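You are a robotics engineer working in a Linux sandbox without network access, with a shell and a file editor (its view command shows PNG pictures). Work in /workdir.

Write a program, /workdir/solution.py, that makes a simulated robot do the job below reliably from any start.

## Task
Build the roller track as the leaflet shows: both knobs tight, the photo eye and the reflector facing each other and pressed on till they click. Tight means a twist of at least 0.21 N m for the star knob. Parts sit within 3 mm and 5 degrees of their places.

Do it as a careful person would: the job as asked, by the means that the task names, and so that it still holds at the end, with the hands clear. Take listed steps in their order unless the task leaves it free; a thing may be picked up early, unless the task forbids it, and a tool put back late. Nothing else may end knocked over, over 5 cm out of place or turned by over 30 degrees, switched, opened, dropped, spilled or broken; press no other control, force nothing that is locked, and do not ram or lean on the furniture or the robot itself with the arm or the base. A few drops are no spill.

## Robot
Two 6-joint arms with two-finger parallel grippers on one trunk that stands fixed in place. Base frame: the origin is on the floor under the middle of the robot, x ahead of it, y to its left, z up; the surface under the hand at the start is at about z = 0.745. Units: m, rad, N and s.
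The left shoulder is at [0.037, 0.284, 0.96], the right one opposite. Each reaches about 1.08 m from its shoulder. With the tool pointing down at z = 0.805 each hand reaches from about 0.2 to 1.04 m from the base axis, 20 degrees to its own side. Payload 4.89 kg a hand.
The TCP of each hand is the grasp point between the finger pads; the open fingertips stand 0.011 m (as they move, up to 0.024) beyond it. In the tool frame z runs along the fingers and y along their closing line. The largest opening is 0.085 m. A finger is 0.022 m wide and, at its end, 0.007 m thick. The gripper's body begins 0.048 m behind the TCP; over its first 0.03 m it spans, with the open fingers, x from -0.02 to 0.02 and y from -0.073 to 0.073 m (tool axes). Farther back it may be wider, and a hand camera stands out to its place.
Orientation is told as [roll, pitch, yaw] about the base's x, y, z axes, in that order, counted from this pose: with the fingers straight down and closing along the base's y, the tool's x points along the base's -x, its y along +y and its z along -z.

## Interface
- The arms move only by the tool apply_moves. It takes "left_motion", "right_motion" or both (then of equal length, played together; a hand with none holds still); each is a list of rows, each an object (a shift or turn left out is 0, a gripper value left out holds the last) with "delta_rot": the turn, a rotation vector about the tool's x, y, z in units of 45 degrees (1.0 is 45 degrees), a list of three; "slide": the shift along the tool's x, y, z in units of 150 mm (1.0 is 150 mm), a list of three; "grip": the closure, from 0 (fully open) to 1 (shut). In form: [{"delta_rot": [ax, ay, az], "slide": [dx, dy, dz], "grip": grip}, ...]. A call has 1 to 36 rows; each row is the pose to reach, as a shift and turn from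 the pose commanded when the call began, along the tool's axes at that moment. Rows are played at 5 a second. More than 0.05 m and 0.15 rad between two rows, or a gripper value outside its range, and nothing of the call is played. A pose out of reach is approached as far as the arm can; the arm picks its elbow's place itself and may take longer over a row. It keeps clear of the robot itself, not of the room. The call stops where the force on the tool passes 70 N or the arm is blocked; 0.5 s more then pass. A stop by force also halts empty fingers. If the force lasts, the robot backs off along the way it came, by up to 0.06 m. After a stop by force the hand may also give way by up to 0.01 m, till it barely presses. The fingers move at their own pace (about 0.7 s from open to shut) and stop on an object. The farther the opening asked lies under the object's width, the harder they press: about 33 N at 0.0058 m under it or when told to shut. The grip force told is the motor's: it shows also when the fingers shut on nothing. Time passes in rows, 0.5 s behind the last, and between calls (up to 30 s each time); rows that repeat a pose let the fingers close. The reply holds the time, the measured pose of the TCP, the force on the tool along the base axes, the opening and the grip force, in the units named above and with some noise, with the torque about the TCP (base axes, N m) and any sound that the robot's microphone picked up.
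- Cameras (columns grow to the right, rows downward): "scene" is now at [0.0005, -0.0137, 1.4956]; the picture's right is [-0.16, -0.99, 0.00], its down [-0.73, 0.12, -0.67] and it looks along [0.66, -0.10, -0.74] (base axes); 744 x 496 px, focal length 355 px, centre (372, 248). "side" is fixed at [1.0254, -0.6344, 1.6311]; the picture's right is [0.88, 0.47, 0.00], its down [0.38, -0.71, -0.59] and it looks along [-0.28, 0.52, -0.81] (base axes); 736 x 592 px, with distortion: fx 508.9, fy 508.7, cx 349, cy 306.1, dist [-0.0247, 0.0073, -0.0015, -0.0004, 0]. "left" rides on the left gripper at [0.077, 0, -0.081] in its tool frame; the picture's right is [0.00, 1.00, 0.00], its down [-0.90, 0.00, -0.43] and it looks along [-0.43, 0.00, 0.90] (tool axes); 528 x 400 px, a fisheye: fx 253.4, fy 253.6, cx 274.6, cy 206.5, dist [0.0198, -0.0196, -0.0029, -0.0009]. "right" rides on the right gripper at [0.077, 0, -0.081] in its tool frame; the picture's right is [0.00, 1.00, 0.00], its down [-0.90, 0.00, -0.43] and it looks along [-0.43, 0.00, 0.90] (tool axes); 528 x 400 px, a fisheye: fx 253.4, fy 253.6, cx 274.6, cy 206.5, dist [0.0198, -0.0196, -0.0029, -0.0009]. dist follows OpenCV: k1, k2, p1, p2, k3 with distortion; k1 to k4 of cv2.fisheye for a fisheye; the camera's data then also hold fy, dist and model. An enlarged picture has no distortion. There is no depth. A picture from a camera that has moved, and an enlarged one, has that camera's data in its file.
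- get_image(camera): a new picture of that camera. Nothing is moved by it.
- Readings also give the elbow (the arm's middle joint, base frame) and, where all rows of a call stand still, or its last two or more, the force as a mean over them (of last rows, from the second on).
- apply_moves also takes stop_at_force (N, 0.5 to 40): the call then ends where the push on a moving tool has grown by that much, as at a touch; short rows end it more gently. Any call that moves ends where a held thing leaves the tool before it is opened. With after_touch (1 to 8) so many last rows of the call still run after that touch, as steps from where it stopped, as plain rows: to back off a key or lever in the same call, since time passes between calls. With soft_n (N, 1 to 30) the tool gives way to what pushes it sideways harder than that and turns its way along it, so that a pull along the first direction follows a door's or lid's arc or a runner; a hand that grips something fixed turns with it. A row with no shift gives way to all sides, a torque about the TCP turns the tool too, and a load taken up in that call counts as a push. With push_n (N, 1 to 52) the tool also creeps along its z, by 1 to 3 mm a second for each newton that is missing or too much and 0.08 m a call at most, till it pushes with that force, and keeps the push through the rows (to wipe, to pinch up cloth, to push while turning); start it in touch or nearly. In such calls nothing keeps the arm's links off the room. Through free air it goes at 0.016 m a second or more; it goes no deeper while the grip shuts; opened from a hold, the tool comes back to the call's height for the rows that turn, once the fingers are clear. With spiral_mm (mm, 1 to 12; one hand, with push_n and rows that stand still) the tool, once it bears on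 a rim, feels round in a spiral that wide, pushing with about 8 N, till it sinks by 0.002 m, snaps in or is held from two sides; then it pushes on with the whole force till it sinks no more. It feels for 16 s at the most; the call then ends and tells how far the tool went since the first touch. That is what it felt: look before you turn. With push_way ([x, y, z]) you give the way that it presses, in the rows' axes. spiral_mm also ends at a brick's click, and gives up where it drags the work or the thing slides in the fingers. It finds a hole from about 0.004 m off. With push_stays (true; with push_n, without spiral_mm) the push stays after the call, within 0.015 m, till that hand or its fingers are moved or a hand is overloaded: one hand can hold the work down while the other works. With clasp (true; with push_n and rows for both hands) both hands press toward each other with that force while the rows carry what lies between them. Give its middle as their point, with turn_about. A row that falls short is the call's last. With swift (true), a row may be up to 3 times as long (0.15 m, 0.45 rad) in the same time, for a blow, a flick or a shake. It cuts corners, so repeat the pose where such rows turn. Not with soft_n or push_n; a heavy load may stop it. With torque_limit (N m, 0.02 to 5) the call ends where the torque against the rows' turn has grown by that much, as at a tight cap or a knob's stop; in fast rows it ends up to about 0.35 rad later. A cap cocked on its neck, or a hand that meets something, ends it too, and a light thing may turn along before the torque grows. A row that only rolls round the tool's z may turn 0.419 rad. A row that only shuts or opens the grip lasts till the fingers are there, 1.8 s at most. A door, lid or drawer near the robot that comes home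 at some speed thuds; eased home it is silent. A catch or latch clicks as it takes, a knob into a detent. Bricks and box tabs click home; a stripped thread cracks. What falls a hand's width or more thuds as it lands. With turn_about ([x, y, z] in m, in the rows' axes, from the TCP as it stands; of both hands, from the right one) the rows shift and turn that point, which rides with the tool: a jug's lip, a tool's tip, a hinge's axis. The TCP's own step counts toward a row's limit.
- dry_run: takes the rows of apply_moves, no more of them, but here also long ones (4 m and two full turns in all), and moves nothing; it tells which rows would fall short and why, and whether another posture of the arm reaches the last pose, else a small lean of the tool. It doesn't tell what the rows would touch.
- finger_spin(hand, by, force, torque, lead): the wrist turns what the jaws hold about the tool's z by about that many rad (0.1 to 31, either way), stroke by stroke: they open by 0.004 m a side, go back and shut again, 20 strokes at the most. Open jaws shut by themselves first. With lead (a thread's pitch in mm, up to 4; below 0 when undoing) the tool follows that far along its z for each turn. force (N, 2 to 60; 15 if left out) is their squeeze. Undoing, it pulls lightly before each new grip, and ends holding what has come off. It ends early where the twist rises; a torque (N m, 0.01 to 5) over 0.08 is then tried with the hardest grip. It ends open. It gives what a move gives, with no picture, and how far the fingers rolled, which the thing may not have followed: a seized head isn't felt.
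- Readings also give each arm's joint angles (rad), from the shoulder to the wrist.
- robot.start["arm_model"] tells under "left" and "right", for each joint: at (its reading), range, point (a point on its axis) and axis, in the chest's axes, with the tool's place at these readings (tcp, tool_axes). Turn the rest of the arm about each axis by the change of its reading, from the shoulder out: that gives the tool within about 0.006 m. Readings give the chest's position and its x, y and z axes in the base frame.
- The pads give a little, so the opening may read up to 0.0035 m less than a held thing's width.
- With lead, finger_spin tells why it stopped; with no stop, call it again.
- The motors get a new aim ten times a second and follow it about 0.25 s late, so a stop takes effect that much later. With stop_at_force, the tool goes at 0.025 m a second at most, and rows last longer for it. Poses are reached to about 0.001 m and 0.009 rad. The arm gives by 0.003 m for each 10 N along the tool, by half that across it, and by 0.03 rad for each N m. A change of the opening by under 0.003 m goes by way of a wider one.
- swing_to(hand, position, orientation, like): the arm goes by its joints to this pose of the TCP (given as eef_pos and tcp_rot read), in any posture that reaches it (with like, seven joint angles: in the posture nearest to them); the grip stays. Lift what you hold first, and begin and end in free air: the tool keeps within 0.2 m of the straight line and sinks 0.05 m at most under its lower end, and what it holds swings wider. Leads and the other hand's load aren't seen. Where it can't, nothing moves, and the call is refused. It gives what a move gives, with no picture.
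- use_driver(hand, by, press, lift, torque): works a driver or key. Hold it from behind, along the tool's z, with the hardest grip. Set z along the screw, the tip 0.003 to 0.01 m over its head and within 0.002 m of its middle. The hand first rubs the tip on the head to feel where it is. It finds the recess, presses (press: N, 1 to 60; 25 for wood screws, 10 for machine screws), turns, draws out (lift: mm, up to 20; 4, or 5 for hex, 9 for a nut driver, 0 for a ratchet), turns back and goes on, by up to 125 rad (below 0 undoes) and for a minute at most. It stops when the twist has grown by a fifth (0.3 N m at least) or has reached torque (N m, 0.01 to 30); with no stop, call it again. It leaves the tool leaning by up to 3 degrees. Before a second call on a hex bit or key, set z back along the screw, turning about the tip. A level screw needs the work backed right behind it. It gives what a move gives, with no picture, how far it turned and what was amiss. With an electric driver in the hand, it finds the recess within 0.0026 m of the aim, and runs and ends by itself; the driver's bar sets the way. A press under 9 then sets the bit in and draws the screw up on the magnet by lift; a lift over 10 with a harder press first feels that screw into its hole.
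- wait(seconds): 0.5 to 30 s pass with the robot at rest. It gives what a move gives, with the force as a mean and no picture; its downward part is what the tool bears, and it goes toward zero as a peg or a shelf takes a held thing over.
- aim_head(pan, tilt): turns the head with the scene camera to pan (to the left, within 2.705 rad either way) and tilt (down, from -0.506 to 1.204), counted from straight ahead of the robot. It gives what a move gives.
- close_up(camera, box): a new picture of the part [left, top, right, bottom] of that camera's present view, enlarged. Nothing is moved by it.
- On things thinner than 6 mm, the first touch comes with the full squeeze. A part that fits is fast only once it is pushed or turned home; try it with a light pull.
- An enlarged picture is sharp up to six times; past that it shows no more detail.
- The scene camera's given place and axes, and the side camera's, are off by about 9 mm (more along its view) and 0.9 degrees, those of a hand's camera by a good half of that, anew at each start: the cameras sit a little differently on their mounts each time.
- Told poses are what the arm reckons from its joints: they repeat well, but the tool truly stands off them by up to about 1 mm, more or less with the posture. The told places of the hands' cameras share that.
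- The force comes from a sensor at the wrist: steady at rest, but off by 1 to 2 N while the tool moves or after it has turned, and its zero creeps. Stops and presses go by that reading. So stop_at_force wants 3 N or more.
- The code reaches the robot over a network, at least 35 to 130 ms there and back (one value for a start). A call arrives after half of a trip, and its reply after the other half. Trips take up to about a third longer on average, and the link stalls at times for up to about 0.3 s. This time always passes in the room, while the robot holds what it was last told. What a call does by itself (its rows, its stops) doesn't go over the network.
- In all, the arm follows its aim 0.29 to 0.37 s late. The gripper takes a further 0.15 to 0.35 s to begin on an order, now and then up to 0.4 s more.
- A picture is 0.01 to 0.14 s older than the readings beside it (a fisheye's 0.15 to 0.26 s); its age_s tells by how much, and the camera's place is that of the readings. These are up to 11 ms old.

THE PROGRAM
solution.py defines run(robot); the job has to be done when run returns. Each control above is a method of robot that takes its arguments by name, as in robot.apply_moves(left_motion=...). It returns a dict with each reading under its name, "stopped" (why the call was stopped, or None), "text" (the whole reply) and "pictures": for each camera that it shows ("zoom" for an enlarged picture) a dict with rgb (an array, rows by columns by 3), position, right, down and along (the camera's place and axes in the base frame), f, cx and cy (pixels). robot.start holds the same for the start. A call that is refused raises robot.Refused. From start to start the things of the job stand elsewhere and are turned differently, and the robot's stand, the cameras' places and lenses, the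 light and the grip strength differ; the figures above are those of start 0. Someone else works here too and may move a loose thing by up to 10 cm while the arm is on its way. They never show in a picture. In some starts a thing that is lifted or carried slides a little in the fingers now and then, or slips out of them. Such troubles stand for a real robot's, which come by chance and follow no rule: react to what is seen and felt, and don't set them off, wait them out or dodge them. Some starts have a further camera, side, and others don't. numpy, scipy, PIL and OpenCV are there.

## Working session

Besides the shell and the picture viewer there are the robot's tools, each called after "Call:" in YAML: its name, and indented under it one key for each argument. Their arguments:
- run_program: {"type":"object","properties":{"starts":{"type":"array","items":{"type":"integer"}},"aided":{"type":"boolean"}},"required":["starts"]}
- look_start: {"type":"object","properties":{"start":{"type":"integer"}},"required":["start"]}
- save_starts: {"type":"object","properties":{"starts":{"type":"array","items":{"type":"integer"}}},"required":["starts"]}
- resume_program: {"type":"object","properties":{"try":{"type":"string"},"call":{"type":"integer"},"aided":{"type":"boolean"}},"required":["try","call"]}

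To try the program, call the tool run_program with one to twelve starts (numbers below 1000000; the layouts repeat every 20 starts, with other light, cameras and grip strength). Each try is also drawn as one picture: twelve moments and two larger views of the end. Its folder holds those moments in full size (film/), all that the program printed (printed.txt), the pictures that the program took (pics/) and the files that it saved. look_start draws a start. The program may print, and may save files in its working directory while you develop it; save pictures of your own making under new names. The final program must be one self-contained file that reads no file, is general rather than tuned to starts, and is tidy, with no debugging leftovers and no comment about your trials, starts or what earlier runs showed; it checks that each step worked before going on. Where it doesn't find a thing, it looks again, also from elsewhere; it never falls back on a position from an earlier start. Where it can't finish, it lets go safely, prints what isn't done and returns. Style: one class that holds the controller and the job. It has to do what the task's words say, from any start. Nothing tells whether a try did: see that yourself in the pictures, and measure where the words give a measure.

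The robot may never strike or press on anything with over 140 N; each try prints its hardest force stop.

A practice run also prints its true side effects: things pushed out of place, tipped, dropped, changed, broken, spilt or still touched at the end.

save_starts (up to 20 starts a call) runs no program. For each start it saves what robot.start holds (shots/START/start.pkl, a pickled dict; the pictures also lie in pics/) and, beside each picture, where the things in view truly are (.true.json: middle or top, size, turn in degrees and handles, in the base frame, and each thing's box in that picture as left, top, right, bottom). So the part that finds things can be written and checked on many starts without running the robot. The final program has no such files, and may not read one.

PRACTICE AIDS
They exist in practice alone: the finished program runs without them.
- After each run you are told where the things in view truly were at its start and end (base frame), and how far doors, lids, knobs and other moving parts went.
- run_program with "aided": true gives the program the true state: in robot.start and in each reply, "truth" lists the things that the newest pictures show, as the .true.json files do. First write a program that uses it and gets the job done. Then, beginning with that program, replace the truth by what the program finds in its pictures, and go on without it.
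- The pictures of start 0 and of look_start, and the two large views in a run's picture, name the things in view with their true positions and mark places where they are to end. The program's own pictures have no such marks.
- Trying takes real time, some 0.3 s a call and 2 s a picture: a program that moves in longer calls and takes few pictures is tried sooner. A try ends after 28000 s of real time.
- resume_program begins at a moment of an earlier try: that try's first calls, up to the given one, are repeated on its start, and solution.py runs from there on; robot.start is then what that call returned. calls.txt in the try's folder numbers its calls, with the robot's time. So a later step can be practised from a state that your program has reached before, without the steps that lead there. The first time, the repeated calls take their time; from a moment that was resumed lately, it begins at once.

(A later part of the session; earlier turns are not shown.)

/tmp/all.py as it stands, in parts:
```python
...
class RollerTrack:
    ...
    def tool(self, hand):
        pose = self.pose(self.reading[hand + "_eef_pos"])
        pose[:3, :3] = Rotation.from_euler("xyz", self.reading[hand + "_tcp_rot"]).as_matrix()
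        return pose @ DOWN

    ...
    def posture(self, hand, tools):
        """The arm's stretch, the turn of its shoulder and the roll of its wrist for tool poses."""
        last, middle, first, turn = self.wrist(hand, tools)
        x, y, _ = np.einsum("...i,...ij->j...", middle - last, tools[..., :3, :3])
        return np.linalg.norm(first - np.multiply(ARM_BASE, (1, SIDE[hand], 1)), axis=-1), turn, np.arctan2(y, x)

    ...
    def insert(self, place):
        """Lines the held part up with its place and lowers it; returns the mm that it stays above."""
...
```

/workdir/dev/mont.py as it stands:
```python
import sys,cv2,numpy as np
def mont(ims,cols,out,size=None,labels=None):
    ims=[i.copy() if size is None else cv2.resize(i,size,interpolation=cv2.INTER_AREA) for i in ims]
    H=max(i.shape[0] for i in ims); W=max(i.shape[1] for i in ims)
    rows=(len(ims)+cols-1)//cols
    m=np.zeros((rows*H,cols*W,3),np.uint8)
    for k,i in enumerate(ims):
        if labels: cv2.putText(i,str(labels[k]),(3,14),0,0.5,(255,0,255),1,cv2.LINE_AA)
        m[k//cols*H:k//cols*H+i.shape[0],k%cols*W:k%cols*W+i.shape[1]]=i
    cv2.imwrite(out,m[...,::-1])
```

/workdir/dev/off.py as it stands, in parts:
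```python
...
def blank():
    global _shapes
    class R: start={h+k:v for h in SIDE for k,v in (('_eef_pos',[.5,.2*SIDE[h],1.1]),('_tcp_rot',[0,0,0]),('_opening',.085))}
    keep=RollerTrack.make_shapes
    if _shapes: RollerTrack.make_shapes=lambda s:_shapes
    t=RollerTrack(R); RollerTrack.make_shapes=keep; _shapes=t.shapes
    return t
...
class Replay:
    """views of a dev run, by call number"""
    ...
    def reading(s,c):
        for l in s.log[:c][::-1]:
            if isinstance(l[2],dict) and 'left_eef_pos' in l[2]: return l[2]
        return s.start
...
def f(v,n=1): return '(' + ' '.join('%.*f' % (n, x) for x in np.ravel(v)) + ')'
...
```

```bash
cd /workdir; cat src/60_job.py
```

```text
    # ------------------------------------------------------------------ planning

    def make_steps(self):
        """What the leaflet shows, in its order: each part's kind and its place on the bed."""
        sides, quarter = (-POST_Y, POST_Y), np.pi / 2
        parts = ([("frame", self.at(0, y, BED_TOP)) for y in sides]
                 + [("roller", self.at(x, 0, BED_TOP + 28, quarter)) for x in NOTCHES[:5]]
                 + [("stop", self.at(NOTCHES[5], 0, BED_TOP, quarter))]
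                 + [("rail", self.at(0, y, FRAME_TOP)) for y in sides]
                 + [("knob", self.at(POST_X, y, RAIL_TOP)) for y in sides]
                 + [("eye", self.at(-POST_X, -POST_Y, RAIL_TOP, quarter)),
                    ("reflector", self.at(-POST_X, POST_Y, RAIL_TOP, -quarter))])
        return [Record(kind=kind, place=place, done=False) for kind, place in parts]

    def next_step(self, kind=None):
        return next((step for step in self.steps if not step.done and kind in (None, step.kind)), None)

    def grasp(self, width, shift=0, height=0, lean=0):
        """A tool pose from above, with the fingertips at a height and shifted toward the camera's side (mm)."""
        tips = self.at(-shift, 0, height) @ self.pose(turn=(0, lean, 0))
        return tips @ self.at(z=self.fingertip(width * MM) / MM) @ DOWN

    def grasps(self, kind, way, leans):
        """The tool's poses in a standing part's frame for one way of gripping it, and what each costs."""
        (turn, width, middle), (ways, heights, shifts) = way, GRIPS[kind]
        options = list(product((0, 180), enumerate(heights), shifts, leans))
        poses = [self.at(middle, yaw=np.radians(turn + flip))
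                 @ self.grasp(width, shift, height + 11 * abs(np.sin(lean)), lean)
                 for flip, (_, height), shift, lean in options]
        costs = [0.2 * rank + 0.012 * abs(shift - shifts[0]) + abs(lean) + 0.1 * (width - ways[0][1])
                 for _, (rank, _), shift, lean in options]
        return np.array(poses), np.array(costs)

    def hindrance(self, hand, tools, opening, obstacles, floor=TABLE + 1.5 * MM):
        """What it costs to bring a hand down to each pose: more if crowded or failed before, infinite out of reach."""
        points = self.hand_points(opening)
        fine = self.reaches(hand, tools) & self.reaches(hand, self.raised(tools, HOVER))
        fine &= (tools[:, 2, :3] @ points.T).min(1) + tools[:, 2, 3] > floor
        costs, gaps = np.full(len(tools), np.inf), self.leeway(hand, tools[fine], points, obstacles)
        costs[fine] = np.select([gaps > 0, gaps > -0.02], [np.exp(-np.abs(gaps) / 0.003), 1 - gaps / 0.001], np.inf)
        for failed, tool in self.failures:
            unlike = np.abs((tools - tool)[:, :3] / (0.3, 0.3, 0.3, 0.01)).max(axis=(1, 2))
            costs += 0.6 * (failed == hand) * np.exp(-unlike)
        return costs

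    def plan(self, kind, things):
        """The best part, hand, grasp and turn at its place; the plan leads onward unless the part must move first."""
        place, plans = self.next_step(kind).place, []
        for leans in LEANS:
            for way, hand in product(GRIPS[kind][0], SIDE):
                (grasps, costs), width = self.grasps(kind, way, leans), way[1] * MM
                turns, placing = [None], [np.full(len(grasps), RELAY_COST)]
                for turn in self.turns(kind) if kind != "knob" or leans == LEANS[0] else ():
                    tools = self.bed @ place @ turn @ grasps
                    facing = tools[:, :3, 0] @ self.bed[:3, 0] * (kind in BARS)
                    hindrance = self.hindrance(hand, tools, width + 4 * MM, self.obstacles(things))
                    placing.append(np.where(hindrance < 1, hindrance / 2, 2 * hindrance) - facing / 4)
                    turns.append(turn)
                for thing, (spare, extra) in product(things, SPARES):
                    tools, opening = self.level(thing.pose) @ grasps, width + spare * MM
                    total = self.hindrance(hand, tools, opening, self.obstacles([thing])) + placing + costs + extra
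                    turn, grasp = np.unravel_index(total.argmin(), total.shape)
                    plans.append(Record(thing=thing, hand=hand, grasp=grasps[grasp], width=width, opening=opening,
                                        up=np.array([0, 0, 1]), turn=turns[turn], onward=turn > 0,
                                        cost=total.min() + 0.1 * (hand != self.hand)))
            best = min(plans, key=lambda plan: plan.cost, default=None)
            if best and best.cost < 0.8:
                break
        return best if best and np.isfinite(best.cost) else None

    def plan_rescue(self, thing):
        """The best way to grip a stray, and which of its sides is up when it is set down; onward if that rights it."""
        shape, lie, plans = self.shapes[thing.kind], self.lie(thing.pose[2, :3]), []
        for quarter, hand, (spare, extra) in product(range(4), SIDE, SPARES):
            box = self.pose(shape.middle) @ lie @ self.at(yaw=quarter * np.pi / 2)
            length, width, height = np.ptp(self.carry(np.linalg.inv(box), shape.corners), axis=0) / MM
            if width > 60:
                continue
            shifts = (0, -12, 12, -24, 24, -40, 40)[:1 + 2 * int(min(length / 45, 3))]
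            ways = [(shift, lean, self.grasp(0, lean=lean)[2, :3]) for shift in shifts for lean in (0, -0.44, 0.44)]
            if length > 60:
                ways.append((shifts[-1], 0, np.array([0, SIDE[hand], 0])))
            else:
                ways += [(0, lean, self.grasp(0, lean=after)[2, :3]) for lean, after in (TIPPING, TIPPING[::-1])]
            options = [Record(thing=thing, hand=hand, width=width * MM, opening=(width + spare) * MM, shift=shift,
                              grasp=box @ self.grasp(width, shift, tips, lean), up=up, handed=bool(up[1]),
                              cost=extra + 0.012 * abs(shift) + 0.04 * (tips + 8))
                       for shift, lean, up in ways for tips in (-8, -4, 0, 4) + (12,) * int(height > 40)]
            tools = thing.pose @ np.array([option.grasp for option in options])
            costs = self.hindrance(hand, tools, (width + spare) * MM, self.obstacles([thing]))
            for option, tool, cost in zip(options, tools, costs):
                option.up = (option.grasp[:3, :3] @ option.up).round()
                gain = self.askew(thing.kind, lie[:3, 2]) - self.askew(thing.kind, option.up)
                option.onward = gain > 1
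                option.cost += cost + 0.3 * np.arccos(-tool[2, 2].clip(-1, 1)) - gain + 0.1 * (hand != self.hand)
                plans += [option] if np.isfinite(cost) and (option.onward or option.up @ lie[:3, 2] > 0.5) else []
        return min(plans, key=lambda plan: plan.cost, default=None)

    def free_spot(self):
        """A pose on the table to set the held part down in: clear of everything, and good to fetch it from."""
        kind, grasp, shape = self.held.kind, np.linalg.inv(self.held.pose), self.shapes[self.held.kind]
        lie, stray = self.lie(self.held.up).T, self.askew(kind, self.held.up) > 1
        height = TABLE - self.carry(lie, shape.corners)[:, 2].min()
        spots = np.array([self.pose((x, y, height), (0, 0, yaw)) for x, y, yaw in product(
            np.arange(0.3, 0.85, 0.03), np.arange(-0.48, 0.49, 0.03), np.arange(8) * np.pi / 4)]) @ lie
        points = self.carry(spots, shape.edges[::12, 0])
        room = self.clearance(points, self.obstacles(), 0.05) * self.on_table(points).all(1)
        ranks = np.hypot(spots[:, 0, 3] - 0.5, spots[:, 1, 3]) - 20 * room
        spots = spots[np.argsort(ranks)[:np.clip(np.count_nonzero(room > 0.012), 1, 1500)]]
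        costs = [self.hindrance(self.hand, some @ grasp, self.held.width + 0.01, self.obstacles(), TABLE - 0.01)
                 for some in np.array_split(spots, 1 + len(spots) // 200)]
        spots = spots[np.concatenate(costs) < 0.1]
        if not len(spots):
            raise RuntimeError("there is no free spot")
        for spot in spots[:60:5]:
            thing = Record(kind=kind, pose=spot)
            plan = self.plan_rescue(thing) if stray else self.plan(kind, [thing])
            if plan and plan.onward:
                return spot
        return spots[0]

    # ------------------------------------------------------------------ handling a part

    def approach(self, kind):
        """Goes over the best part of a kind and looks closely at it; returns the plan for it."""
        for _ in range(3):
            plan = self.plan(kind, [thing for thing in self.loose if thing.kind == kind])
            if not plan:
                raise RuntimeError(f"no {kind} is found within reach")
            thing, expected = plan.thing, plan.thing.pose
            self.use(plan.hand)
            self.attempt, self.trail = (plan.hand, self.level(expected) @ plan.grasp), expected[:2, 3]
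            self.travel(self.attempt[1] @ self.at(z=-140 if kind in BARS else -80), plan.opening)
            view = self.look(FAR_BOX if kind in BARS else CLOSE_BOX)
            fit = self.identify([view], kind, expected, 9, self.obstacles([thing]))
            thing.sure = False
            if not fit or fit.edge < 0.45 or fit.colour < 0.3:
                raise RuntimeError(f"the {kind} is not where it was seen")
            thing.pose, thing.sure = fit.pose, True
            distance, angle = self.apart(expected, fit.pose)
            if distance < 4 * MM and angle < 0.1:
                break
        return plan

    def take(self, plan, tool):
        """Feels its way down to a tool pose round a part, and shuts the fingers on it."""
        thing, self.attempt = plan.thing, (plan.hand, tool)
        self.use(plan.hand)
        self.travel(self.raised(tool, HOVER), plan.opening)
        thing.sure = False
        if not self.feel(tool, 8, 4 * MM):
            raise RuntimeError("the fingers met something")
        self.grip(0)
        width = self.reading[self.hand + "_opening"]
        if abs(width - plan.width) > (6 if thing.stray else 3) * MM:
            raise RuntimeError(f"the {thing.kind} is not between the fingers")
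        pose = np.linalg.inv(self.tool(self.hand)) @ thing.pose
        pose[1, 3] = np.linalg.inv(plan.grasp)[1, 3]
        self.loose = [other for other in self.loose if other is not thing]
        self.holds[self.hand] = Record(kind=thing.kind, width=width, pose=pose, up=thing.pose[2, :3])

    def lift(self, height):
        """Draws the held part up by so many mm; lets go of it if it is caught."""
        goal = self.raised(self.aim[self.hand], height * MM)
        if not any(self.feel(goal, 10, 4 * MM) for _ in range(2)) and self.reading["stopped"]:
            self.release()
            raise RuntimeError("it is caught")

    def release(self):
        """Opens the fingers a little and draws the hand back; a hand that leans far goes up the way it came."""
        self.holds[self.hand] = None
        self.grip(min(0.085, self.reading[self.hand + "_opening"] + 8 * MM))
        aim = self.aim[self.hand]
        way = self.line(aim, self.raised(aim, 0.07) if -0.8 < aim[2, 2] < -0.3 else aim @ self.at(z=-70))
        self.play(way + way[-1:] * 2)

    def set_down(self):
        kind, spot = self.held.kind, self.free_spot()
        goal = spot @ np.linalg.inv(self.held.pose)
        self.attempt = self.hand, goal
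        self.travel(self.raised(goal, 0.045))
        if self.feel(self.raised(goal, 0.012), 8, 3 * MM):
            self.feel(self.raised(goal, -6 * MM), 4, 1.5 * MM)
        self.release()
        return Record(kind=kind, pose=spot, stray=False, sure=False)

    def hand_over(self, shift):
        """Rolls the held part a quarter turn about its length, and takes it from above with the other hand."""
        giver, side, shape = self.hand, SIDE[self.hand], self.shapes[self.held.kind]
        meeting = self.down(*MEETING, -side * (np.pi / 2 + MEETING_YAW))
        self.travel(meeting)
        self.move(meeting @ self.pose(turn=(-side * np.pi / 2, 0, 0)))
        thing = Record(kind=self.held.kind, pose=self.tool(giver) @ self.held.pose, stray=True)
        width = np.ptp(self.carry(self.held.pose, shape.corners)[:, 2])
        tool = (self.pose(self.carry(thing.pose, shape.middle)[0], (0, 0, side * (np.pi / 2 - MEETING_YAW)))
                @ self.grasp(width / MM, shift, -3))
        taker = self.hand = next(hand for hand in SIDE if hand != giver)
        self.take(Record(thing=thing, hand=taker, grasp=np.linalg.inv(thing.pose) @ tool, width=width,
                         opening=min(0.085, width + 0.036)), tool)
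        self.hand = giver
        self.release()
        self.move(self.aim[giver] @ self.at(z=-80))
        self.use(taker)

    def rescue(self, thing):
        """Takes a stray to a free spot on the table, a quarter turn nearer to standing if that can be done."""
        plan = self.plan_rescue(thing)
        if not plan:
            raise RuntimeError(f"the {thing.kind} cannot be gripped where it lies")
        self.take(plan, thing.pose @ plan.grasp)
        self.lift(np.clip(90 - self.lowest(thing.kind, thing.pose) / MM, 20, 75))
        if plan.handed:
            self.hand_over(plan.shift)
        self.held.up = plan.up
        self.examine(thing.kind, pose=self.set_down().pose)

    # ------------------------------------------------------------------ fitting a part

    def look_at_held(self, view):
        """Finds how the held part sits in the fingers: as it was gripped, unless the picture shows that it slid."""
        kind, shape, guess = self.held.kind, self.shapes[self.held.kind], view.tool @ self.held.pose
        fit = self.fit([view], shape, guess, (2 if LOOKS[kind][1] > 60 else 0.7, 1.5, 10, 1, 10, 1), (), view.tool)
        kept = self.fit([view], shape, guess, (1.5, 1, 0.02, 0.02, 0.02, 0.8 if kind in BARS else 0.3), (), view.tool)
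        if fit and kept and kind != "roller":
            slide = np.abs(self.carry(fit.pose - kept.pose, shape.corners)[:, 2]).max()
            fit = fit if slide > 3 * MM and fit.merit > kept.merit + 0.15 else kept
        if not fit or fit.edge < 0.4:
            raise RuntimeError(f"the {kind} sits askew in the fingers")
        self.held.pose = np.linalg.inv(view.tool) @ fit.pose
        return fit.pose

    def look_at_bed(self, view, blockers):
        fit = self.fit([view], self.track(), self.resting(self.bed), (4, 4, 1, 0.2, 0.2, 1.5), blockers)
        if not fit or fit.edge < 0.3:
            raise RuntimeError("the bed is not where it was seen")
        self.bed = fit.pose

    def insert(self, place):
        """Lines the held part up with its place and lowers it; returns the mm that it stays above."""
        kind = self.held.kind
        vantage, entry, _ = SEATS[kind]
        over = self.at(y=-place[1, 3] / MM if kind in BARS else 0, z=vantage) @ place
        self.attempt = self.hand, self.bed @ place @ np.linalg.inv(self.held.pose)
        self.travel(self.bed @ over @ np.linalg.inv(self.held.pose))
        view = self.look(LONG_BOX if kind in BARS else NEAR_BOX)
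        self.look_at_bed(view, [(self.shapes[kind].solids, self.look_at_held(view))])
        goal = self.bed @ place @ np.linalg.inv(self.held.pose)
        self.move(self.raised(goal, (entry + 8) * MM))
        self.feel(self.raised(goal, (entry + 2) * MM), 6, 2 * MM)
        return self.lower(self.bed @ place)

    def lower(self, seat):
        """Lowers the held part gently to a pose, feeling for its way where it catches; returns the mm left."""
        bar, guided = self.held.kind in BARS, SEATS[self.held.kind][2]
        grasp, aim, caught = np.linalg.inv(self.held.pose), seat, np.inf
        while True:
            self.feel(self.raised(aim @ grasp, -3 * MM), 4 if bar else 5, (2 if bar else 1.5) * MM)
            left = (self.tool(self.hand) - aim @ grasp)[2, 3] / MM
            if left < caught - 3:
                seat, caught, tries = aim, left, 0
            if left < 3 or (left < guided and tries >= 3 * bar) or tries == len(NUDGES):
                return left
            x, y, yaw = NUDGES[tries]
            aim, tries = seat @ self.at(x, y, 0, yaw), tries + 1
            self.play([self.raised(aim @ grasp, (left + 1) * MM)] * 2)

    def centre(self):
        """Sets the held knob down anew, a little further the way the stud pushes it, till it is pushed no more."""
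        for _ in range(3):
            push = np.multiply(self.reading[self.hand + "_force"], (1, 1, 0))
            if np.linalg.norm(push) < 1.8:
                return
            aim = self.pose(1.2 * MM * push / np.linalg.norm(push)) @ self.aim[self.hand]
            self.play([self.raised(aim, 3 * MM)] * 3)
            self.feel(self.raised(aim, -5 * MM), 5, 1.5 * MM)

    def tighten(self, left):
        """Runs the knob down its stud till the twist rises; tells whether it had come all the way by then."""
        self.centre()
        self.holds[self.hand] = None
        for _ in range(5):
            self.reading = self.robot.finger_spin(hand=self.hand, by=25, force=15, torque=KNOB_TWIST, lead=KNOB_PITCH)
            self.aim[self.hand] = self.tool(self.hand)
            left -= self.reading["fingers rolled"] / (2 * np.pi) * KNOB_PITCH
            if self.reading["stopped"]:
                return "twist" in self.reading["stopped"] and left < 3.5
        return False

    def press_on(self, left):
        """Presses the held part down its post till it clicks, or till it is plain that it has clicked before."""
        seat = self.tool(self.hand)[2, 3] - left * MM
        goal = self.raised(self.aim[self.hand], -(left + 8) * MM)
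        for force in (8, 12, 16, 20):
            home = not self.feel(goal, force, MM) and self.tool(self.hand)[2, 3] < seat + 1.5 * MM
            if self.sounds[-1:] in (["snap"], ["click"]):
                home = True
                break
        self.play([self.raised(self.aim[self.hand], -1.5 * MM)] * 2)
        return home

    def sits(self, step, pose, height):
        """The pose of a step's place if a part stands right over it, by less than a height (mm); else None."""
        length, tall = LOOKS[step.kind][1] * (step.kind != "knob"), LOOKS[step.kind][3] * (step.kind != "roller")
        marks = np.array([(-length / 2, 0, 0), (length / 2, 0, 0), (0, 0, tall)]) * MM
        for turn in self.turns(step.kind):
            seat = self.bed @ step.place @ turn
            x, y, z = (self.carry(pose, marks) - self.carry(seat, marks)).T / MM
            if np.hypot(x, y).max() < 4.5 and -6 < z.min() and z.max() < height:
                return seat
        return None

    def check(self, step, left):
        """Makes sure from above that a part, let go so many mm over its place, sits there, and the others in theirs."""
        view, shape = self.look(FAR_BOX), self.shapes[step.kind]
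        self.look_at_bed(view, [(shape.solids, self.bed @ step.place)])
        goal, rise = self.bed @ step.place, 5 if step.kind in BARS and left > 3 else 0.3
        fit = self.fit([view], shape, goal, (4, 4, rise, 1, 2, 3), self.obstacles(), goal)
        if not fit or fit.edge < 0.45 or self.sits(step, fit.pose, 6) is None:
            raise RuntimeError(f"the {step.kind} does not sit in its place")
        step.done = True
        if not self.audit([view]):
            raise RuntimeError("a part has left its place")

    # ------------------------------------------------------------------ the job

    def fasten(self, step, left):
        """Finishes a part that the track guides, lets go of it and checks it."""
        finish = {"knob": self.tighten, "eye": self.press_on, "reflector": self.press_on}.get(step.kind)
        fast = finish(left) if finish else True
        self.release()
        if not fast or self.sounds[-1:] == ["pop"]:
            raise RuntimeError(f"the {step.kind} does not get fast")
        self.check(step, left)

    def resume(self, step, thing, seat):
        """Grips a part again that stands over its place already, and takes it home from there."""
        if step.kind in BARS + ("roller", "stop") and self.sits(step, thing.pose, 2.5) is not None:
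            self.loose, step.done = [other for other in self.loose if other is not thing], True
            return
        plan = self.plan(step.kind, [thing])
        if not plan:
            raise RuntimeError(f"the {step.kind} is out of reach")
        self.take(plan, self.level(thing.pose) @ plan.grasp)
        seat = self.level(thing.pose) if step.kind == "knob" else seat
        seat[:3, 3] = *thing.pose[:2, 3], (self.bed @ step.place)[2, 3]
        self.play([self.raised(seat @ np.linalg.inv(self.held.pose), thing.pose[2, 3] - seat[2, 3])] * 2)
        self.fasten(step, self.lower(seat))

    def build(self, step):
        """Takes one part to its place, or to a spot from where a hand can do that."""
        plan, (vantage, _, guided) = self.approach(step.kind), SEATS[step.kind]
        self.take(plan, self.level(plan.thing.pose) @ plan.grasp)
        self.lift(30)
        if not plan.onward:
            self.loose.append(self.set_down())
            return
        for _ in range(2):
            left = self.insert(step.place @ plan.turn)
            if left < guided:
                return self.fasten(step, left)
            self.lift(vantage - left)
        raise RuntimeError(f"the {step.kind} does not go into its place")

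    def advance(self, step):
        """Does the next thing toward a step; strays come first."""
        strays, self.sounds = [thing for thing in self.loose if thing.stray], []
        for thing in strays:
            seat = self.sits(step, thing.pose, SEATS[step.kind][2] + 1)
            if thing.kind == step.kind and seat is not None:
                return self.resume(step, thing, seat)
        return self.rescue(strays[0]) if strays else self.build(step)

    def recover(self):
        """Frees the hands after a trouble."""
        if self.hand and not self.held:
            self.release()
        for hand in SIDE:
            if self.holds[hand]:
                self.use(hand)
                self.lift(40)
                self.set_down()

    def run(self):
        troubles, stale = 0, True
        for _ in range(120):
            step = self.next_step()
            if not step or troubles > 7:
                break
            try:
                if stale:
                    self.recover()
                    for hand in SIDE if not self.surveys else ():
                        self.use(hand)
                    self.survey()
                stale = False
                self.advance(step)
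                troubles *= not step.done
            except (*TROUBLES, self.robot.Refused) as trouble:
                print(f"{step.kind}: {trouble}")
                troubles, stale = troubles + 1, True
                self.failures += [self.attempt] if self.attempt else []
            self.attempt = None
        undone = [step.kind for step in self.steps if not step.done]
        if undone:
            print("Not done:", ", ".join(undone))
        for action in (self.recover, self.park) if undone else (self.park,):
            try:
                action()
            except (*TROUBLES, self.robot.Refused) as trouble:
                print(f"Putting the hands away: {trouble}")


def run(robot):
    RollerTrack(robot).run()
```

```bash
cd /workdir; cat dev/off.py; cat dev/ev.py; python3 dev/ev.py 026_start106 262 280 220
```

```text
"""offline helpers"""
import sys,glob,pickle,time,os
sys.path.insert(0,'/workdir/dev')
import numpy as np, cv2
from mont import mont
np.set_printoptions(suppress=True,precision=2,linewidth=200)
src=''.join(open(f).read() for f in sorted(glob.glob('/workdir/src/*.py')))
exec(compile(src,'/tmp/all.py','exec')); open('/tmp/all.py','w').write(src)
_shapes=None
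def blank():
    global _shapes
    class R: start={h+k:v for h in SIDE for k,v in (('_eef_pos',[.5,.2*SIDE[h],1.1]),('_tcp_rot',[0,0,0]),('_opening',.085))}
    keep=RollerTrack.make_shapes
    if _shapes: RollerTrack.make_shapes=lambda s:_shapes
    t=RollerTrack(R); RollerTrack.make_shapes=keep; _shapes=t.shapes
    return t
def mk(t,l):
    t.reading=l[4]; v=t.make_view(l[1],l[3]['pictures']['zoom']); v.tag=l[0]; return v
def draw(t,v,fits,crop=None,size=400,fingers=False):
    im=v.tone.clip(0,255).astype(np.uint8)
    P=[t.project(v,t.carry(f.pose,q.points)) for f in fits if f for q in f.sights if q.view is v]
    lo,hi=np.zeros(2),v.size.astype(float)
    if crop and P:
        A=np.vstack(P); c=(A.min(0)+A.max(0))/2; r=(A.max(0)-A.min(0)).max()/2*crop; lo,hi=c-r,c+r
    k=size/(hi-lo).max(); im=cv2.warpAffine(im,np.array([[k,0,-lo[0]*k],[0,k,-lo[1]*k]]),(size,size),flags=cv2.INTER_CUBIC)
    for p in P:
        for u in (p-lo)*k: cv2.circle(im,(int(u[0]*16),int(u[1]*16)),8,(255,0,0),-1,cv2.LINE_AA,4)
    if fingers:
        for s in v.fingers[:1]+v.fingers[3:]:
            h=cv2.convexHull(((t.project(v,t.carry(v.tool,s.corners))-lo)*k).clip(-5000,5000).astype(np.int32)); cv2.polylines(im,[h],True,(255,255,0),1)
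    return im
KIND={'track bed':'bed','side frame':'frame','guide rail':'rail','conveyor roller':'roller','end stop':'stop','star knob':'knob','photo eye':'eye','reflector':'reflector','roller cradle':'cradle'}
def truepose(t,th):
    k=KIND[th['name']]; yaw=np.radians(th['yaw']); c=np.array(th['centre'])
    if k in('roller','stop','eye'): yaw+=np.pi/2
    if k=='reflector': yaw-=np.pi/2
    T=t.pose([c[0],c[1],c[2] if k=='roller' else TABLE],(0,0,yaw))
    if k=='eye': T=T@t.at(-2.5)
    if k=='reflector': T=T@t.at(-1.5)
    return T
from shots import load
class Replay:
    """views of a dev run, by call number"""
    def __init__(s,run):
        s.dir=glob.glob('/workdir/runs/'+run+'*')[0]; s.start,s.log,s.shots,s.pic=load(s.dir)
    def reading(s,c):
        for l in s.log[:c][::-1]:
            if isinstance(l[2],dict) and 'left_eef_pos' in l[2]: return l[2]
        return s.start
    def view(s,t,c):
        t.reading=s.reading(c); p=dict(s.log[c-1][2]['pictures']['zoom']); p['rgb']=cv2.imread(s.pic[c])[...,::-1]
        return t.make_view(s.log[c-1][1]['camera'],p)
def f(v,n=1): return '(' + ' '.join('%.*f' % (n, x) for x in np.ravel(v)) + ')'
def p6(T): return f(T[:3, 3] * 1000) + f(np.degrees(Rotation.from_matrix(T[:3, :3]).as_rotvec()), 2)
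def recal(t,hand,views):
    it=iter(views); t.hand=hand; t.look_from=lambda *a:next(it); t.calibrate(); del t.look_from
def old_state(p):
    """a controller from a problem of run 013"""
    t=blank(); t.mount=dict(p['mount']); t.table_tint=dict(p['tint']); t.bed=p['bed']; t.hand=p['hand']
    for st in t.steps[:len(p['built'])]: st.done=True
    t.loose=[Record(kind=x[0],pose=x[1],sure=True,stray=False) if isinstance(x,tuple) else Record(kind=x.kind,pose=x.pose,sure=True,stray=False) for x in p['loose']]
    return t
def state(R,i):
    """a controller from a snapshot of a dev run"""
    if not hasattr(R,'states'): R.states=pickle.load(open(R.dir+'/states.pkl','rb'))
    tag,call,blob,truth=R.states[i]; keep,a=pickle.loads(blob); t=blank(); t.__dict__.update(keep)
    if t.table is not None: t.table=np.unpackbits(t.table)[:t.grid[...,0].size].reshape(t.grid.shape[:2])>0
    t.reading=R.reading(call); return t,tag,call,a,truth
"""ev.py RUN [c0 c1] : events with the call number (or all lines between two calls)"""
import sys,glob,re
d=glob.glob('/workdir/runs/'+sys.argv[1]+'*')[0]; c=0; last=None
lo,hi=(int(sys.argv[2]),int(sys.argv[3])) if len(sys.argv)>3 else (0,1e9); full=len(sys.argv)>4
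for l in open(d+'/dev.txt'):
    l=l.rstrip(); m=re.match(r'\s*#(\d+)',l)
    if m: c=int(m.group(1))
    if not lo<=c<=hi: continue
    if full: print(l.replace("'stop_at_force'","saf").replace('stopped in row','row')[:int(sys.argv[4])]); continue
    if re.match(r'! (advance|survey|recover)|DROP |plan_rescue|  recognised|> (resume|hand_over|search|tap)|  spot|.*RELAY|#\d+ REFUSED|.*passed its limit|.*blocked',l):
        print(c,re.sub(r'RuntimeError|\.0(?=[ )])','',l)[:210])
  #262 r   (602.7 181.2 168.5) F(0.1 -0.9 -0.4) T(0.16 -0.02 0.02) o55.3 g0
> check knob 6.199754488803277 t=894
    fit track d(-0.4 -0.2 0.1)(-0.01 0.05 -0.16) e0.63 c0.90 m1.00 n2003
    fit knob d(1.0 0.2 -0.0)(0.30 -0.27 -0.19) e0.63 c0.84 m1.12 n260
> audit  t=894
> advance knob t=894
> approach knob t=894
plan knob right (726.7 -30.2 745.0)(-0.01 0.00 0.00) (0.0 0.0 27.7)(0.00 180.00 0.00) o46 c0.10
  #264 r   (725.7 -30.7 107.7) F(-0.1 0.1 0.7) T(0.03 -0.08 0.03) o46.1 g0
    fit knob d(-1.0 -0.4 -0.0)(0.01 0.01 0.00) e0.68 c0.88 m1.14 n256
> take   t=900
  #266 r   (724.9 -30.7 117.4) F(0.4 -1.1 0.5) T(0.18 -0.02 0.02) o46.1 g0
  #267 r  {saf: 8} (725.4 -30.7 28.1) F(-0.1 0.3 -0.6) T(-0.07 -0.02 0.01) o46.1 g0
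  #268 r   (725.4 -30.7 28.1) F(0.1 0.2 -0.5) T(-0.03 0.00 0.02) o31.7 g37
  #269 r  {saf: 10} (725.5 -30.6 57.2) F(0.0 0.4 0.7) T(-0.04 0.01 -0.03) o31.7 g37
> insert  t=912
  #270 r   (512.3 194.2 142.7) F(0.4 0.8 0.4) T(-0.07 0.00 0.01) o31.7 g37
    fit knob d(0.0 -0.2 0.2)(-0.08 0.46 -0.04) e0.61 c0.93 m1.05 n260
    fit knob d(0.3 -0.2 -0.0)(-0.00 0.00 -0.00) e0.60 c0.93 m1.04 n256
    fit track d(-0.7 -0.3 -0.2)(0.05 -0.02 0.05) e0.61 c0.87 m0.94 n992
  #272 r   (512.5 192.4 112.9) F(0.8 1.2 1.0) T(-0.15 0.06 0.05) o31.7 g37
  #273 r  {saf: 6} (512.2 192.3 106.6) F(0.1 -0.9 -0.3) T(0.17 0.00 -0.03) o31.7 g37
> lower  t=922
  #274 r  {saf: 5} (511.8 193.3 104.2) F(-0.9 1.3 -4.3) T(-0.07 -0.05 0.03) o31.7 g37 row 3 (right hand): FORCE
< LEFT knob 6.2
> tighten 6.167614139791611 t=924
  #275 r finger_spin {'by': 25, 'force': 15, 'torque': 0.3, 'lead': 1.0} (513.4 193.0 116.9) F(0.0 0.3 -0.4) T(-0.08 0.03 0.00) o0.0 g30 fingers rolled: 3.316 | strokes: 2 | stopped: the grip shut on nothing
  #276 r   (513.4 193.1 116.9) F(-0.2 0.1 -0.4) T(-0.05 0.00 0.00) o7.9 g0
  #277 r   (513.6 193.1 186.6) F(0.2 0.2 -0.3) T(-0.07 0.04 0.00) o7.9 g0
! advance RuntimeError('the knob does not get fast')
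> recover t=949
  #278 r   (513.5 193.1 186.7) F(0.6 0.3 -0.7) T(-0.09 0.11 -0.01) o16.0 g0
  #279 r   (514.1 193.0 257.1) F(0.3 -0.1 -1.5) T(-0.05 0.04 0.00) o16.0 g0
> survey t=953
  #280 r   (449.5 -410.0 355.4) F(-0.5 -0.8 -0.5) T(0.05 0.05 -0.02) o85.1 g0
```

```bash
cd /workdir; cat /tmp/tr.py; python3 /tmp/tr.py 026_start106 knob 270 280; python3 /tmp/tr.py 026_start106 bed 270 276; python3 dev/ev.py 026_start106 252 262 220
```

```text
import sys; sys.path.insert(0,'/workdir/dev')
from shots import load
import glob
st,log,shots,pic=load(glob.glob('/workdir/runs/'+sys.argv[1]+'*')[0])
last=None
for i,l in enumerate(log):
    if int(sys.argv[3])<=i+1<=int(sys.argv[4]) and isinstance(l[2],dict):
        T=[(tuple(t['centre']),t['yaw']) for t in l[2].get('truth') or [] if sys.argv[2] in t['name']]
        if T and T!=last: print(i+1,l[0],T); last=T
270 apply_moves [((0.512, 0.195, 0.868), 133.0), ((0.602, 0.18, 0.823), -152.0)]
272 apply_moves [((0.512, 0.194, 0.838), 134.0), ((0.602, 0.18, 0.823), -152.0)]
273 apply_moves [((0.512, 0.194, 0.831), 134.0), ((0.602, 0.18, 0.823), -152.0)]
274 apply_moves [((0.512, 0.195, 0.829), 133.0), ((0.602, 0.18, 0.823), -152.0)]
275 finger_spin [((0.566, 0.206, 0.771), -146.0), ((0.602, 0.18, 0.823), -152.0)]
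270 apply_moves [((0.536, 0.061, 0.788), 81.0)]
  #252 r  {saf: 10} (688.0 -102.7 57.4) F(0.0 0.2 -0.9) T(-0.05 0.03 0.01) o31.7 g37
> insert  t=712
  #253 r   (602.7 179.6 142.7) F(-0.7 -0.9 -0.9) T(0.13 -0.10 0.04) o31.7 g37
    fit knob d(0.4 0.4 0.1)(0.51 0.42 0.01) e0.68 c0.88 m1.14 n256
    fit knob d(0.4 0.3 -0.0)(0.00 0.00 0.01) e0.72 c0.88 m1.16 n237
    fit track d(-0.3 -0.5 -0.1)(0.02 0.09 0.20) e0.65 c0.84 m0.97 n1167
  #255 r   (603.1 179.7 112.2) F(-0.2 0.0 -0.6) T(0.00 -0.06 0.01) o31.7 g36
  #256 r  {saf: 6} (603.0 179.4 106.0) F(-0.1 0.8 -0.6) T(-0.11 -0.01 0.02) o31.7 g37
> lower  t=722
  #257 r  {saf: 5} (602.7 179.8 103.2) F(0.7 -0.8 1.2) T(0.16 0.12 0.01) o31.7 g37 row 4 (right hand): FORCE
< LEFT knob 6.2
> tighten 6.199754488803277 t=723
  #258 r finger_spin {'by': 25, 'force': 15, 'torque': 0.3, 'lead': 1.0} (602.7 180.0 101.1) F(0.9 -1.4 0.9) T(0.21 0.15 -0.05) o47.2 g0 fingers rolled: 16.406 | strokes: 6
  #259 r finger_spin {'by': 25, 'force': 15, 'torque': 0.3, 'lead': 1.0} (602.3 179.3 99.6) F(0.2 -1.3 -0.6) T(0.18 0.05 -0.03) o47.2 g0 fingers rolled: 15.708 | strokes: 6
  #260 r finger_spin {'by': 25, 'force': 15, 'torque': 0.3, 'lead': 1.0} (602.4 179.9 98.4) F(0.3 -0.8 0.3) T(0.12 0.02 -0.01) o47.2 g0 fingers rolled: 5.341 | strokes: 4 | stopped: the twist at the wrist rose to the tor
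  #261 r   (602.4 179.9 98.4) F(0.2 -1.1 -0.1) T(0.17 0.00 0.00) o55.3 g0
  #262 r   (602.7 181.2 168.5) F(0.1 -0.9 -0.4) T(0.16 -0.02 0.02) o55.3 g0
> check knob 6.199754488803277 t=894
    fit track d(-0.4 -0.2 0.1)(-0.01 0.05 -0.16) e0.63 c0.90 m1.00 n2003
    fit knob d(1.0 0.2 -0.0)(0.30 -0.27 -0.19) e0.63 c0.84 m1.12 n260
> audit  t=894
> advance knob t=894
> approach knob t=894
plan knob right (726.7 -30.2 745.0)(-0.01 0.00 0.00) (0.0 0.0 27.7)(0.00 180.00 0.00) o46 c0.10
```

```bash
cd /workdir; cat > /tmp/r1.py <<'E'
import sys; sys.path.insert(0,'/workdir/dev')
from off import *
t=blank()
for run,cs in (('026_start101',(50,51,52,53,54,78,79,80)),('026_start106',(168,169,170,171))):
    R=Replay(run)
    for c in cs:
        r=R.reading(c); t.reading=r
        T=t.tool('left')
        print(run,c,R.log[c-1][0],f(T[:3,3]*1000),f(np.degrees(r['left_tcp_rot'])),'q',f(r['left_joint angles'],3),'post',f(t.posture('left',T),3), 'stopped',r['stopped'])
        if c in (52,169): print(r['text'][:900])
print(R.start['arm_model']['left'])
E
OMP_NUM_THREADS=1 python3 /tmp/r1.py
```

```text
026_start101 50 close_up (861.7 198.8 1073.7) (0.0 0.1 134.1) q (0.108 0.937 0.000 0.363 1.302 1.571 2.447) post (0.804 -0.107 2.447) stopped None
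026_start101 51 apply_moves (786.2 -61.4 989.7) (-0.1 -0.3 -41.9) q (0.429 1.077 0.000 0.316 1.396 1.567 -0.302) post (0.807 -0.430 -0.301) stopped None
026_start101 52 apply_moves (664.1 -242.2 924.0) (0.0 0.2 179.8) q (0.682 1.211 0.000 0.216 1.429 1.573 -2.464) post (0.812 -0.682 -2.463) stopped None
time_s: 212.1
left_eef_pos: [0.6641, -0.2422, 0.924]
left_tcp_rot: [0.0, 0.003, 3.138]
left_force: [1.4, 6.5, -2.4]
left_mean force: [1.56, 6.51, -2.61]
left_wrist_torque: [-0.95, 0.28, 0.06]
left_opening: 0.0304
left_grip_force: 0.1
left_joint angles: [0.682, 1.211, 0.0, 0.216, 1.429, 1.573, -2.464]
left_elbow: [0.3639, 0.164, 1.1099]
right_eef_pos: [0.3997, -0.7798, 1.1495]
right_tcp_rot: [-0.002, -0.003, -0.605]
right_force: [-1.0, 0.1, 0.2]
right_mean force: [-0.88, 0.16, 0.13]
right_wrist_torque: [-0.02, -0.14, -0.02]
right_opening: 0.0852
right_grip_force: 0.0
right_joint angles: [-1.089, -0.04, 0.0, 1.593, 1.559, 1.571, -0.483]
right_elbow: [0.0582, -0.4022, 1.385]
left joints allow a turn about the tool's z of: [0.524, -5.411]
chest position: [-0.0002, 0.0, 0.9599]
chest axes: [[1.0, 0.0, 0.0], [0.0, 1.0, 0.0], [0.0, 0.0, 1.0]]
head pan, tilt: [0.0, 0.923]
026_start101 53 apply_moves (662.0 -242.2 922.9) (0.0 0.2 179.8) q (0.682 1.196 0.000 0.250 1.447 1.573 -2.463) post (0.811 -0.683 -2.462) stopped None
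026_start101 54 apply_moves (662.0 -242.2 922.9) (0.0 0.2 179.8) q (0.682 1.196 0.000 0.250 1.447 1.573 -2.463) post (0.811 -0.683 -2.462) stopped None
026_start101 78 apply_moves (663.4 -242.5 923.6) (0.0 -0.1 -0.3) q (0.682 1.208 0.000 0.222 1.431 1.571 0.677) post (0.812 -0.682 0.677) stopped None
026_start101 79 apply_moves (662.3 -241.3 923.4) (0.0 -0.1 -0.3) q (0.682 1.194 0.000 0.250 1.447 1.571 0.677) post (0.810 -0.682 0.677) stopped None
026_start101 80 apply_moves (662.3 -241.4 923.4) (0.0 -0.1 -0.3) q (0.682 1.194 0.000 0.250 1.447 1.571 0.677) post (0.811 -0.682 0.677) stopped None
026_start106 168 close_up (554.0 163.9 887.4) (-0.3 0.0 -9.1) q (0.232 0.302 0.000 1.915 2.218 1.566 0.073) post (0.471 -0.233 0.074) stopped None
026_start106 169 apply_moves (650.7 -257.2 914.3) (-0.2 0.0 -0.4) q (0.703 1.216 0.000 0.230 1.450 1.567 0.696) post (0.812 -0.703 0.696) stopped None
time_s: 505.1
left_eef_pos: [0.6507, -0.2572, 0.9143]
left_tcp_rot: [-0.003, 0.0, -0.007]
left_force: [0.5, 0.0, -0.3]
left_mean force: [0.57, -0.09, -0.48]
left_wrist_torque: [-0.04, 0.1, 0.0]
left_opening: 0.0295
left_grip_force: 0.0
left_joint angles: [0.703, 1.216, 0.0, 0.23, 1.45, 1.567, 0.696]
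left_elbow: [0.3598, 0.157, 1.1076]
right_eef_pos: [0.3998, -0.7797, 1.1508]
right_tcp_rot: [0.002, 0.002, -0.606]
right_force: [-0.8, 0.2, -1.1]
right_mean force: [-0.68, -0.07, -1.26]
right_wrist_torque: [-0.01, -0.16, 0.04]
right_opening: 0.0236
right_grip_force: 0.1
right_joint angles: [-1.089, -0.037, 0.0, 1.585, 1.546, 1.571, -0.483]
right_elbow: [0.0589, -0.403, 1.3851]
left joints allow a turn about the tool's z of: [3.665, -2.269]
chest position: [0.0002, -0.0002, 0.9599]
chest axes: [[1.0, 0.0, 0.0], [0.0, 1.0, 0.0], [0.0, 0.0, 1.0]]
head pan, tilt: [0.079, 0.929]
026_start106 170 apply_moves (649.1 -256.0 914.3) (-0.2 0.0 -0.4) q (0.703 1.199 0.000 0.265 1.468 1.567 0.696) post (0.810 -0.703 0.696) stopped None
026_start106 171 apply_moves (649.1 -256.0 914.4) (-0.2 0.0 -0.4) q (0.703 1.199 0.000 0.265 1.468 1.567 0.696) post (0.810 -0.703 0.696) stopped None
{'at': [-0.1946, -0.07365, 0.0, 1.83644, 1.76366, 1.5701, -0.19373], 'range': [[-2.96706, 2.96706], [-1.65806, 1.95477], [0.0, 0.0], [0.03491, 2.86234], [-1.15192, 4.76475], [-2.96706, 2.96706], [-3.05433, 3.05433]], 'point': [[0.06, 0.42, 0.0], [0.0867, 0.2846, 0.0], [0.0867, 0.2846, 0.0], [0.0307, 0.4071, 0.4238], [0.4082, 0.4815, 0.349], [0.4328, 0.3569, 0.349], [0.531, 0.3762, 0.2491]], 'axis': [[0.0, 0.0, -1.0], [-0.1933, 0.9811, 0.0], [0.0, 0.0, 0.0], [-0.1933, 0.9811, 0.0], [0.1933, -0.9811, 0.0], [0.9811, 0.1933, 0.0008], [-0.0009, 0.0006, 1.0]], 'slides': [False, False, False, False, False, False, False], 'tcp': [0.5311, 0.3761, 0.107], 'tool_axes': [[-1.0, -0.0009, -0.0009], [-0.0009, 1.0, -0.0006], [0.0009, -0.0006, -1.0]]}
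```

```bash
cd /workdir; python3 dev/ev.py 026_start101 46 58 200; python3 dev/ev.py 026_start101 76 82 200; cat > /tmp/r2.py <<'E'
import sys; sys.path.insert(0,'/workdir/dev')
from off import *
R=Replay('026_start106')
print(R.log[274][1]); print(R.log[274][2]['text'][:600]); print(R.log[274][2]['stopped'])
R=Replay('026_start101')
for th in R.start['truth']: print(th['name'],th['centre'],th.get('size'),th['yaw'])
E
OMP_NUM_THREADS=1 python3 /tmp/r2.py
```

```text
  #47 l   (866.0 200.3 328.4) F(-1.0 -1.3 0.4) T(0.21 -0.15 -0.02) o85.2 g0
  #49 l   (861.7 198.8 328.7) F(-2.1 -5.3 1.7) T(0.78 -0.33 -0.08) o85.2 g0
  recognised reflector cpu 31 ('(956.6 273.0 744.7)(-1.04 0.08 37.05)', 'up', '(-0.01 -0.02 1.00)', 'e0.70 c0.94 m1.16 n1161') TRUE (957.0 275.0 760.0) yaw 127.0 tilt 0
< bed (494.5 -108.7 745.0)(0.00 0.00 9.37) ['(-1.5 6.7 -9.6)(-0.56 -0.14 0.26)', '(3.2 -1.6 -0.5)(0.07 0.08 -0.22)'] clutter 12
<    cradle (686.5 257.4 745.0)(-0.00 -0.02 89.88)
<    frame (667.6 -247.2 745.0)(-0.01 0.01 -0.32)
<    frame (690.0 -458.4 745.0)(0.01 0.01 164.84)
<    roller (628.1 61.5 758.3)(-0.37 0.19 127.26)
<    roller (452.9 99.7 758.8)(-1.18 0.43 142.67)
<    roller (442.1 165.6 758.4)(-0.07 1.33 8.64)
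<    roller (813.6 167.0 759.2)(-0.98 0.89 97.08)
<    roller (553.4 450.4 759.3)(2.90 -0.53 160.91)
<    stop (771.1 -58.5 745.0)(-0.03 -0.05 122.53)
<    rail (618.3 -299.1 745.0)(-0.02 0.01 -0.34)
<    rail (662.1 -368.9 745.0)(0.01 -0.00 174.13)
<    knob (738.3 74.7 745.0)(-0.00 -0.00 -0.00)
<    knob (799.0 74.4 745.0)(-0.00 -0.00 0.00)
<    eye (534.4 161.4 745.0)(-0.00 -0.02 57.73)
<    reflector (956.6 273.0 745.0)(0.00 0.00 37.05)
> advance frame t=166
> approach frame t=166
plan frame left (667.6 -247.2 745.0)(-0.01 0.01 -0.32) (0.0 0.0 38.1)(180.00 -0.00 0.00) o30 c-0.24
  #51 l   (786.2 -61.4 244.7) F(0.2 3.0 -0.5) T(-0.45 0.06 0.02) o30.4 g0
  #52 l   (664.1 -242.2 179.0) F(1.4 6.5 -2.4) T(-0.95 0.28 0.06) o30.4 g0
  #53 l   (662.0 -242.2 177.9) F(1.3 5.8 -2.7) T(-0.86 0.28 0.05) o30.4 g0
  #54 l   (662.0 -242.2 177.9) F(1.3 5.8 -2.5) T(-0.86 0.27 0.06) o30.4 g0
! approach RuntimeError('a move fell short')
! advance RuntimeError('a move fell short')
> recover t=215
  #55 l   (663.0 -241.1 177.9) F(1.4 5.6 -2.3) T(-0.86 0.28 0.06) o38.4 g0
  #56 l   (648.4 -226.0 247.6) F(1.4 6.1 -2.6) T(-0.90 0.27 0.03) o38.4 g0
> survey t=218
  #57 l   (470.0 491.8 354.6) F(0.1 0.4 -0.2) T(-0.06 0.04 -0.01) o85.2 g0
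  #58 l   (470.0 491.7 354.5) F(-0.2 1.1 0.0) T(-0.15 -0.01 -0.02) o85.2 g0
  #76 r   (400.2 -780.2 404.8) F(-0.9 0.1 -0.2) T(-0.01 -0.09 -0.01) o85.2 g0
  #77 l   (745.9 -90.5 204.7) F(-0.5 -0.2 -0.2) T(0.01 -0.04 -0.01) o30.0 g0
  #78 l   (663.4 -242.5 178.6) F(-0.4 0.6 0.0) T(-0.08 -0.04 -0.02) o30.0 g0
  #79 l   (662.3 -241.3 178.4) F(-0.6 0.2 -0.3) T(-0.03 -0.07 0.01) o30.0 g0
  #80 l   (662.3 -241.4 178.4) F(-0.4 0.5 -0.2) T(-0.07 -0.05 0.01) o30.0 g0
! approach RuntimeError('a move fell short')
! advance RuntimeError('a move fell short')
> recover t=314
  #81 l   (662.3 -241.4 178.4) F(-0.2 0.2 -0.1) T(-0.03 -0.03 0.01) o37.9 g0
  #82 l   (648.6 -225.6 248.0) F(-0.5 0.4 0.3) T(-0.07 -0.05 -0.01) o37.9 g0
> survey t=318
{'hand': 'right', 'by': 25, 'force': 15, 'torque': 0.3, 'lead': 1.0}
time_s: 945.3
left_eef_pos: [0.3998, 0.7801, 1.1499]
left_tcp_rot: [-0.002, 0.002, 0.6]
left_force: [-0.2, 0.8, -1.4]
left_mean force: [-0.09, 0.74, -1.96]
left_wrist_torque: [-0.14, 0.04, -0.02]
left_opening: 0.0851
left_grip_force: 0.1
left_joint angles: [-1.089, -0.035, 0.0, 1.587, 1.548, 1.571, -0.489]
left_elbow: [0.059, 0.404, 1.385]
right_eef_pos: [0.5134, 0.193, 0.8619]
right_tcp_rot: [0.005, 0.005, 1.234]
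right_force: [0.0, 0.3, -0.4]
right_mean force: [-0.03, 0.18, -0.41]
right_wrist_torque: [-0.08, 0.03, 0.0]
right_opening: 0.0
right_grip_force: 29.7
right_joint angles: [0.757, 0.76
the grip shut on nothing
track bed [0.494, -0.109, 0.788] [0.3, 0.13, 0.086] 9.0
side frame [0.69, -0.458, 0.762] [0.28, 0.016, 0.034] 165.0
guide rail [0.619, -0.299, 0.754] [0.28, 0.016, 0.018] 0.0
side frame [0.668, -0.247, 0.762] [0.28, 0.016, 0.034] 0.0
guide rail [0.662, -0.369, 0.754] [0.28, 0.016, 0.018] -6.0
conveyor roller [0.628, 0.061, 0.757] [0.024, 0.104, 0.024] 37.0
conveyor roller [0.553, 0.451, 0.757] [0.024, 0.104, 0.024] 71.0
conveyor roller [0.454, 0.1, 0.757] [0.024, 0.104, 0.024] 53.0
conveyor roller [0.441, 0.166, 0.757] [0.024, 0.104, 0.024] -81.0
conveyor roller [0.813, 0.168, 0.76] [0.024, 0.104, 0.024] 9.0
end stop [0.771, -0.058, 0.771] [0.02, 0.104, 0.052] -147.0
star knob [0.799, 0.075, 0.753] [0.032, 0.032, 0.016] 160.0
star knob [0.738, 0.076, 0.753] [0.032, 0.032, 0.016] -42.0
photo eye [0.535, 0.164, 0.76] [0.022, 0.027, 0.03] -31.0
reflector [0.957, 0.275, 0.76] [0.022, 0.025, 0.03] 127.0
roller cradle [0.686, 0.258, 0.755] [0.112, 0.25, 0.02] -90.0
```

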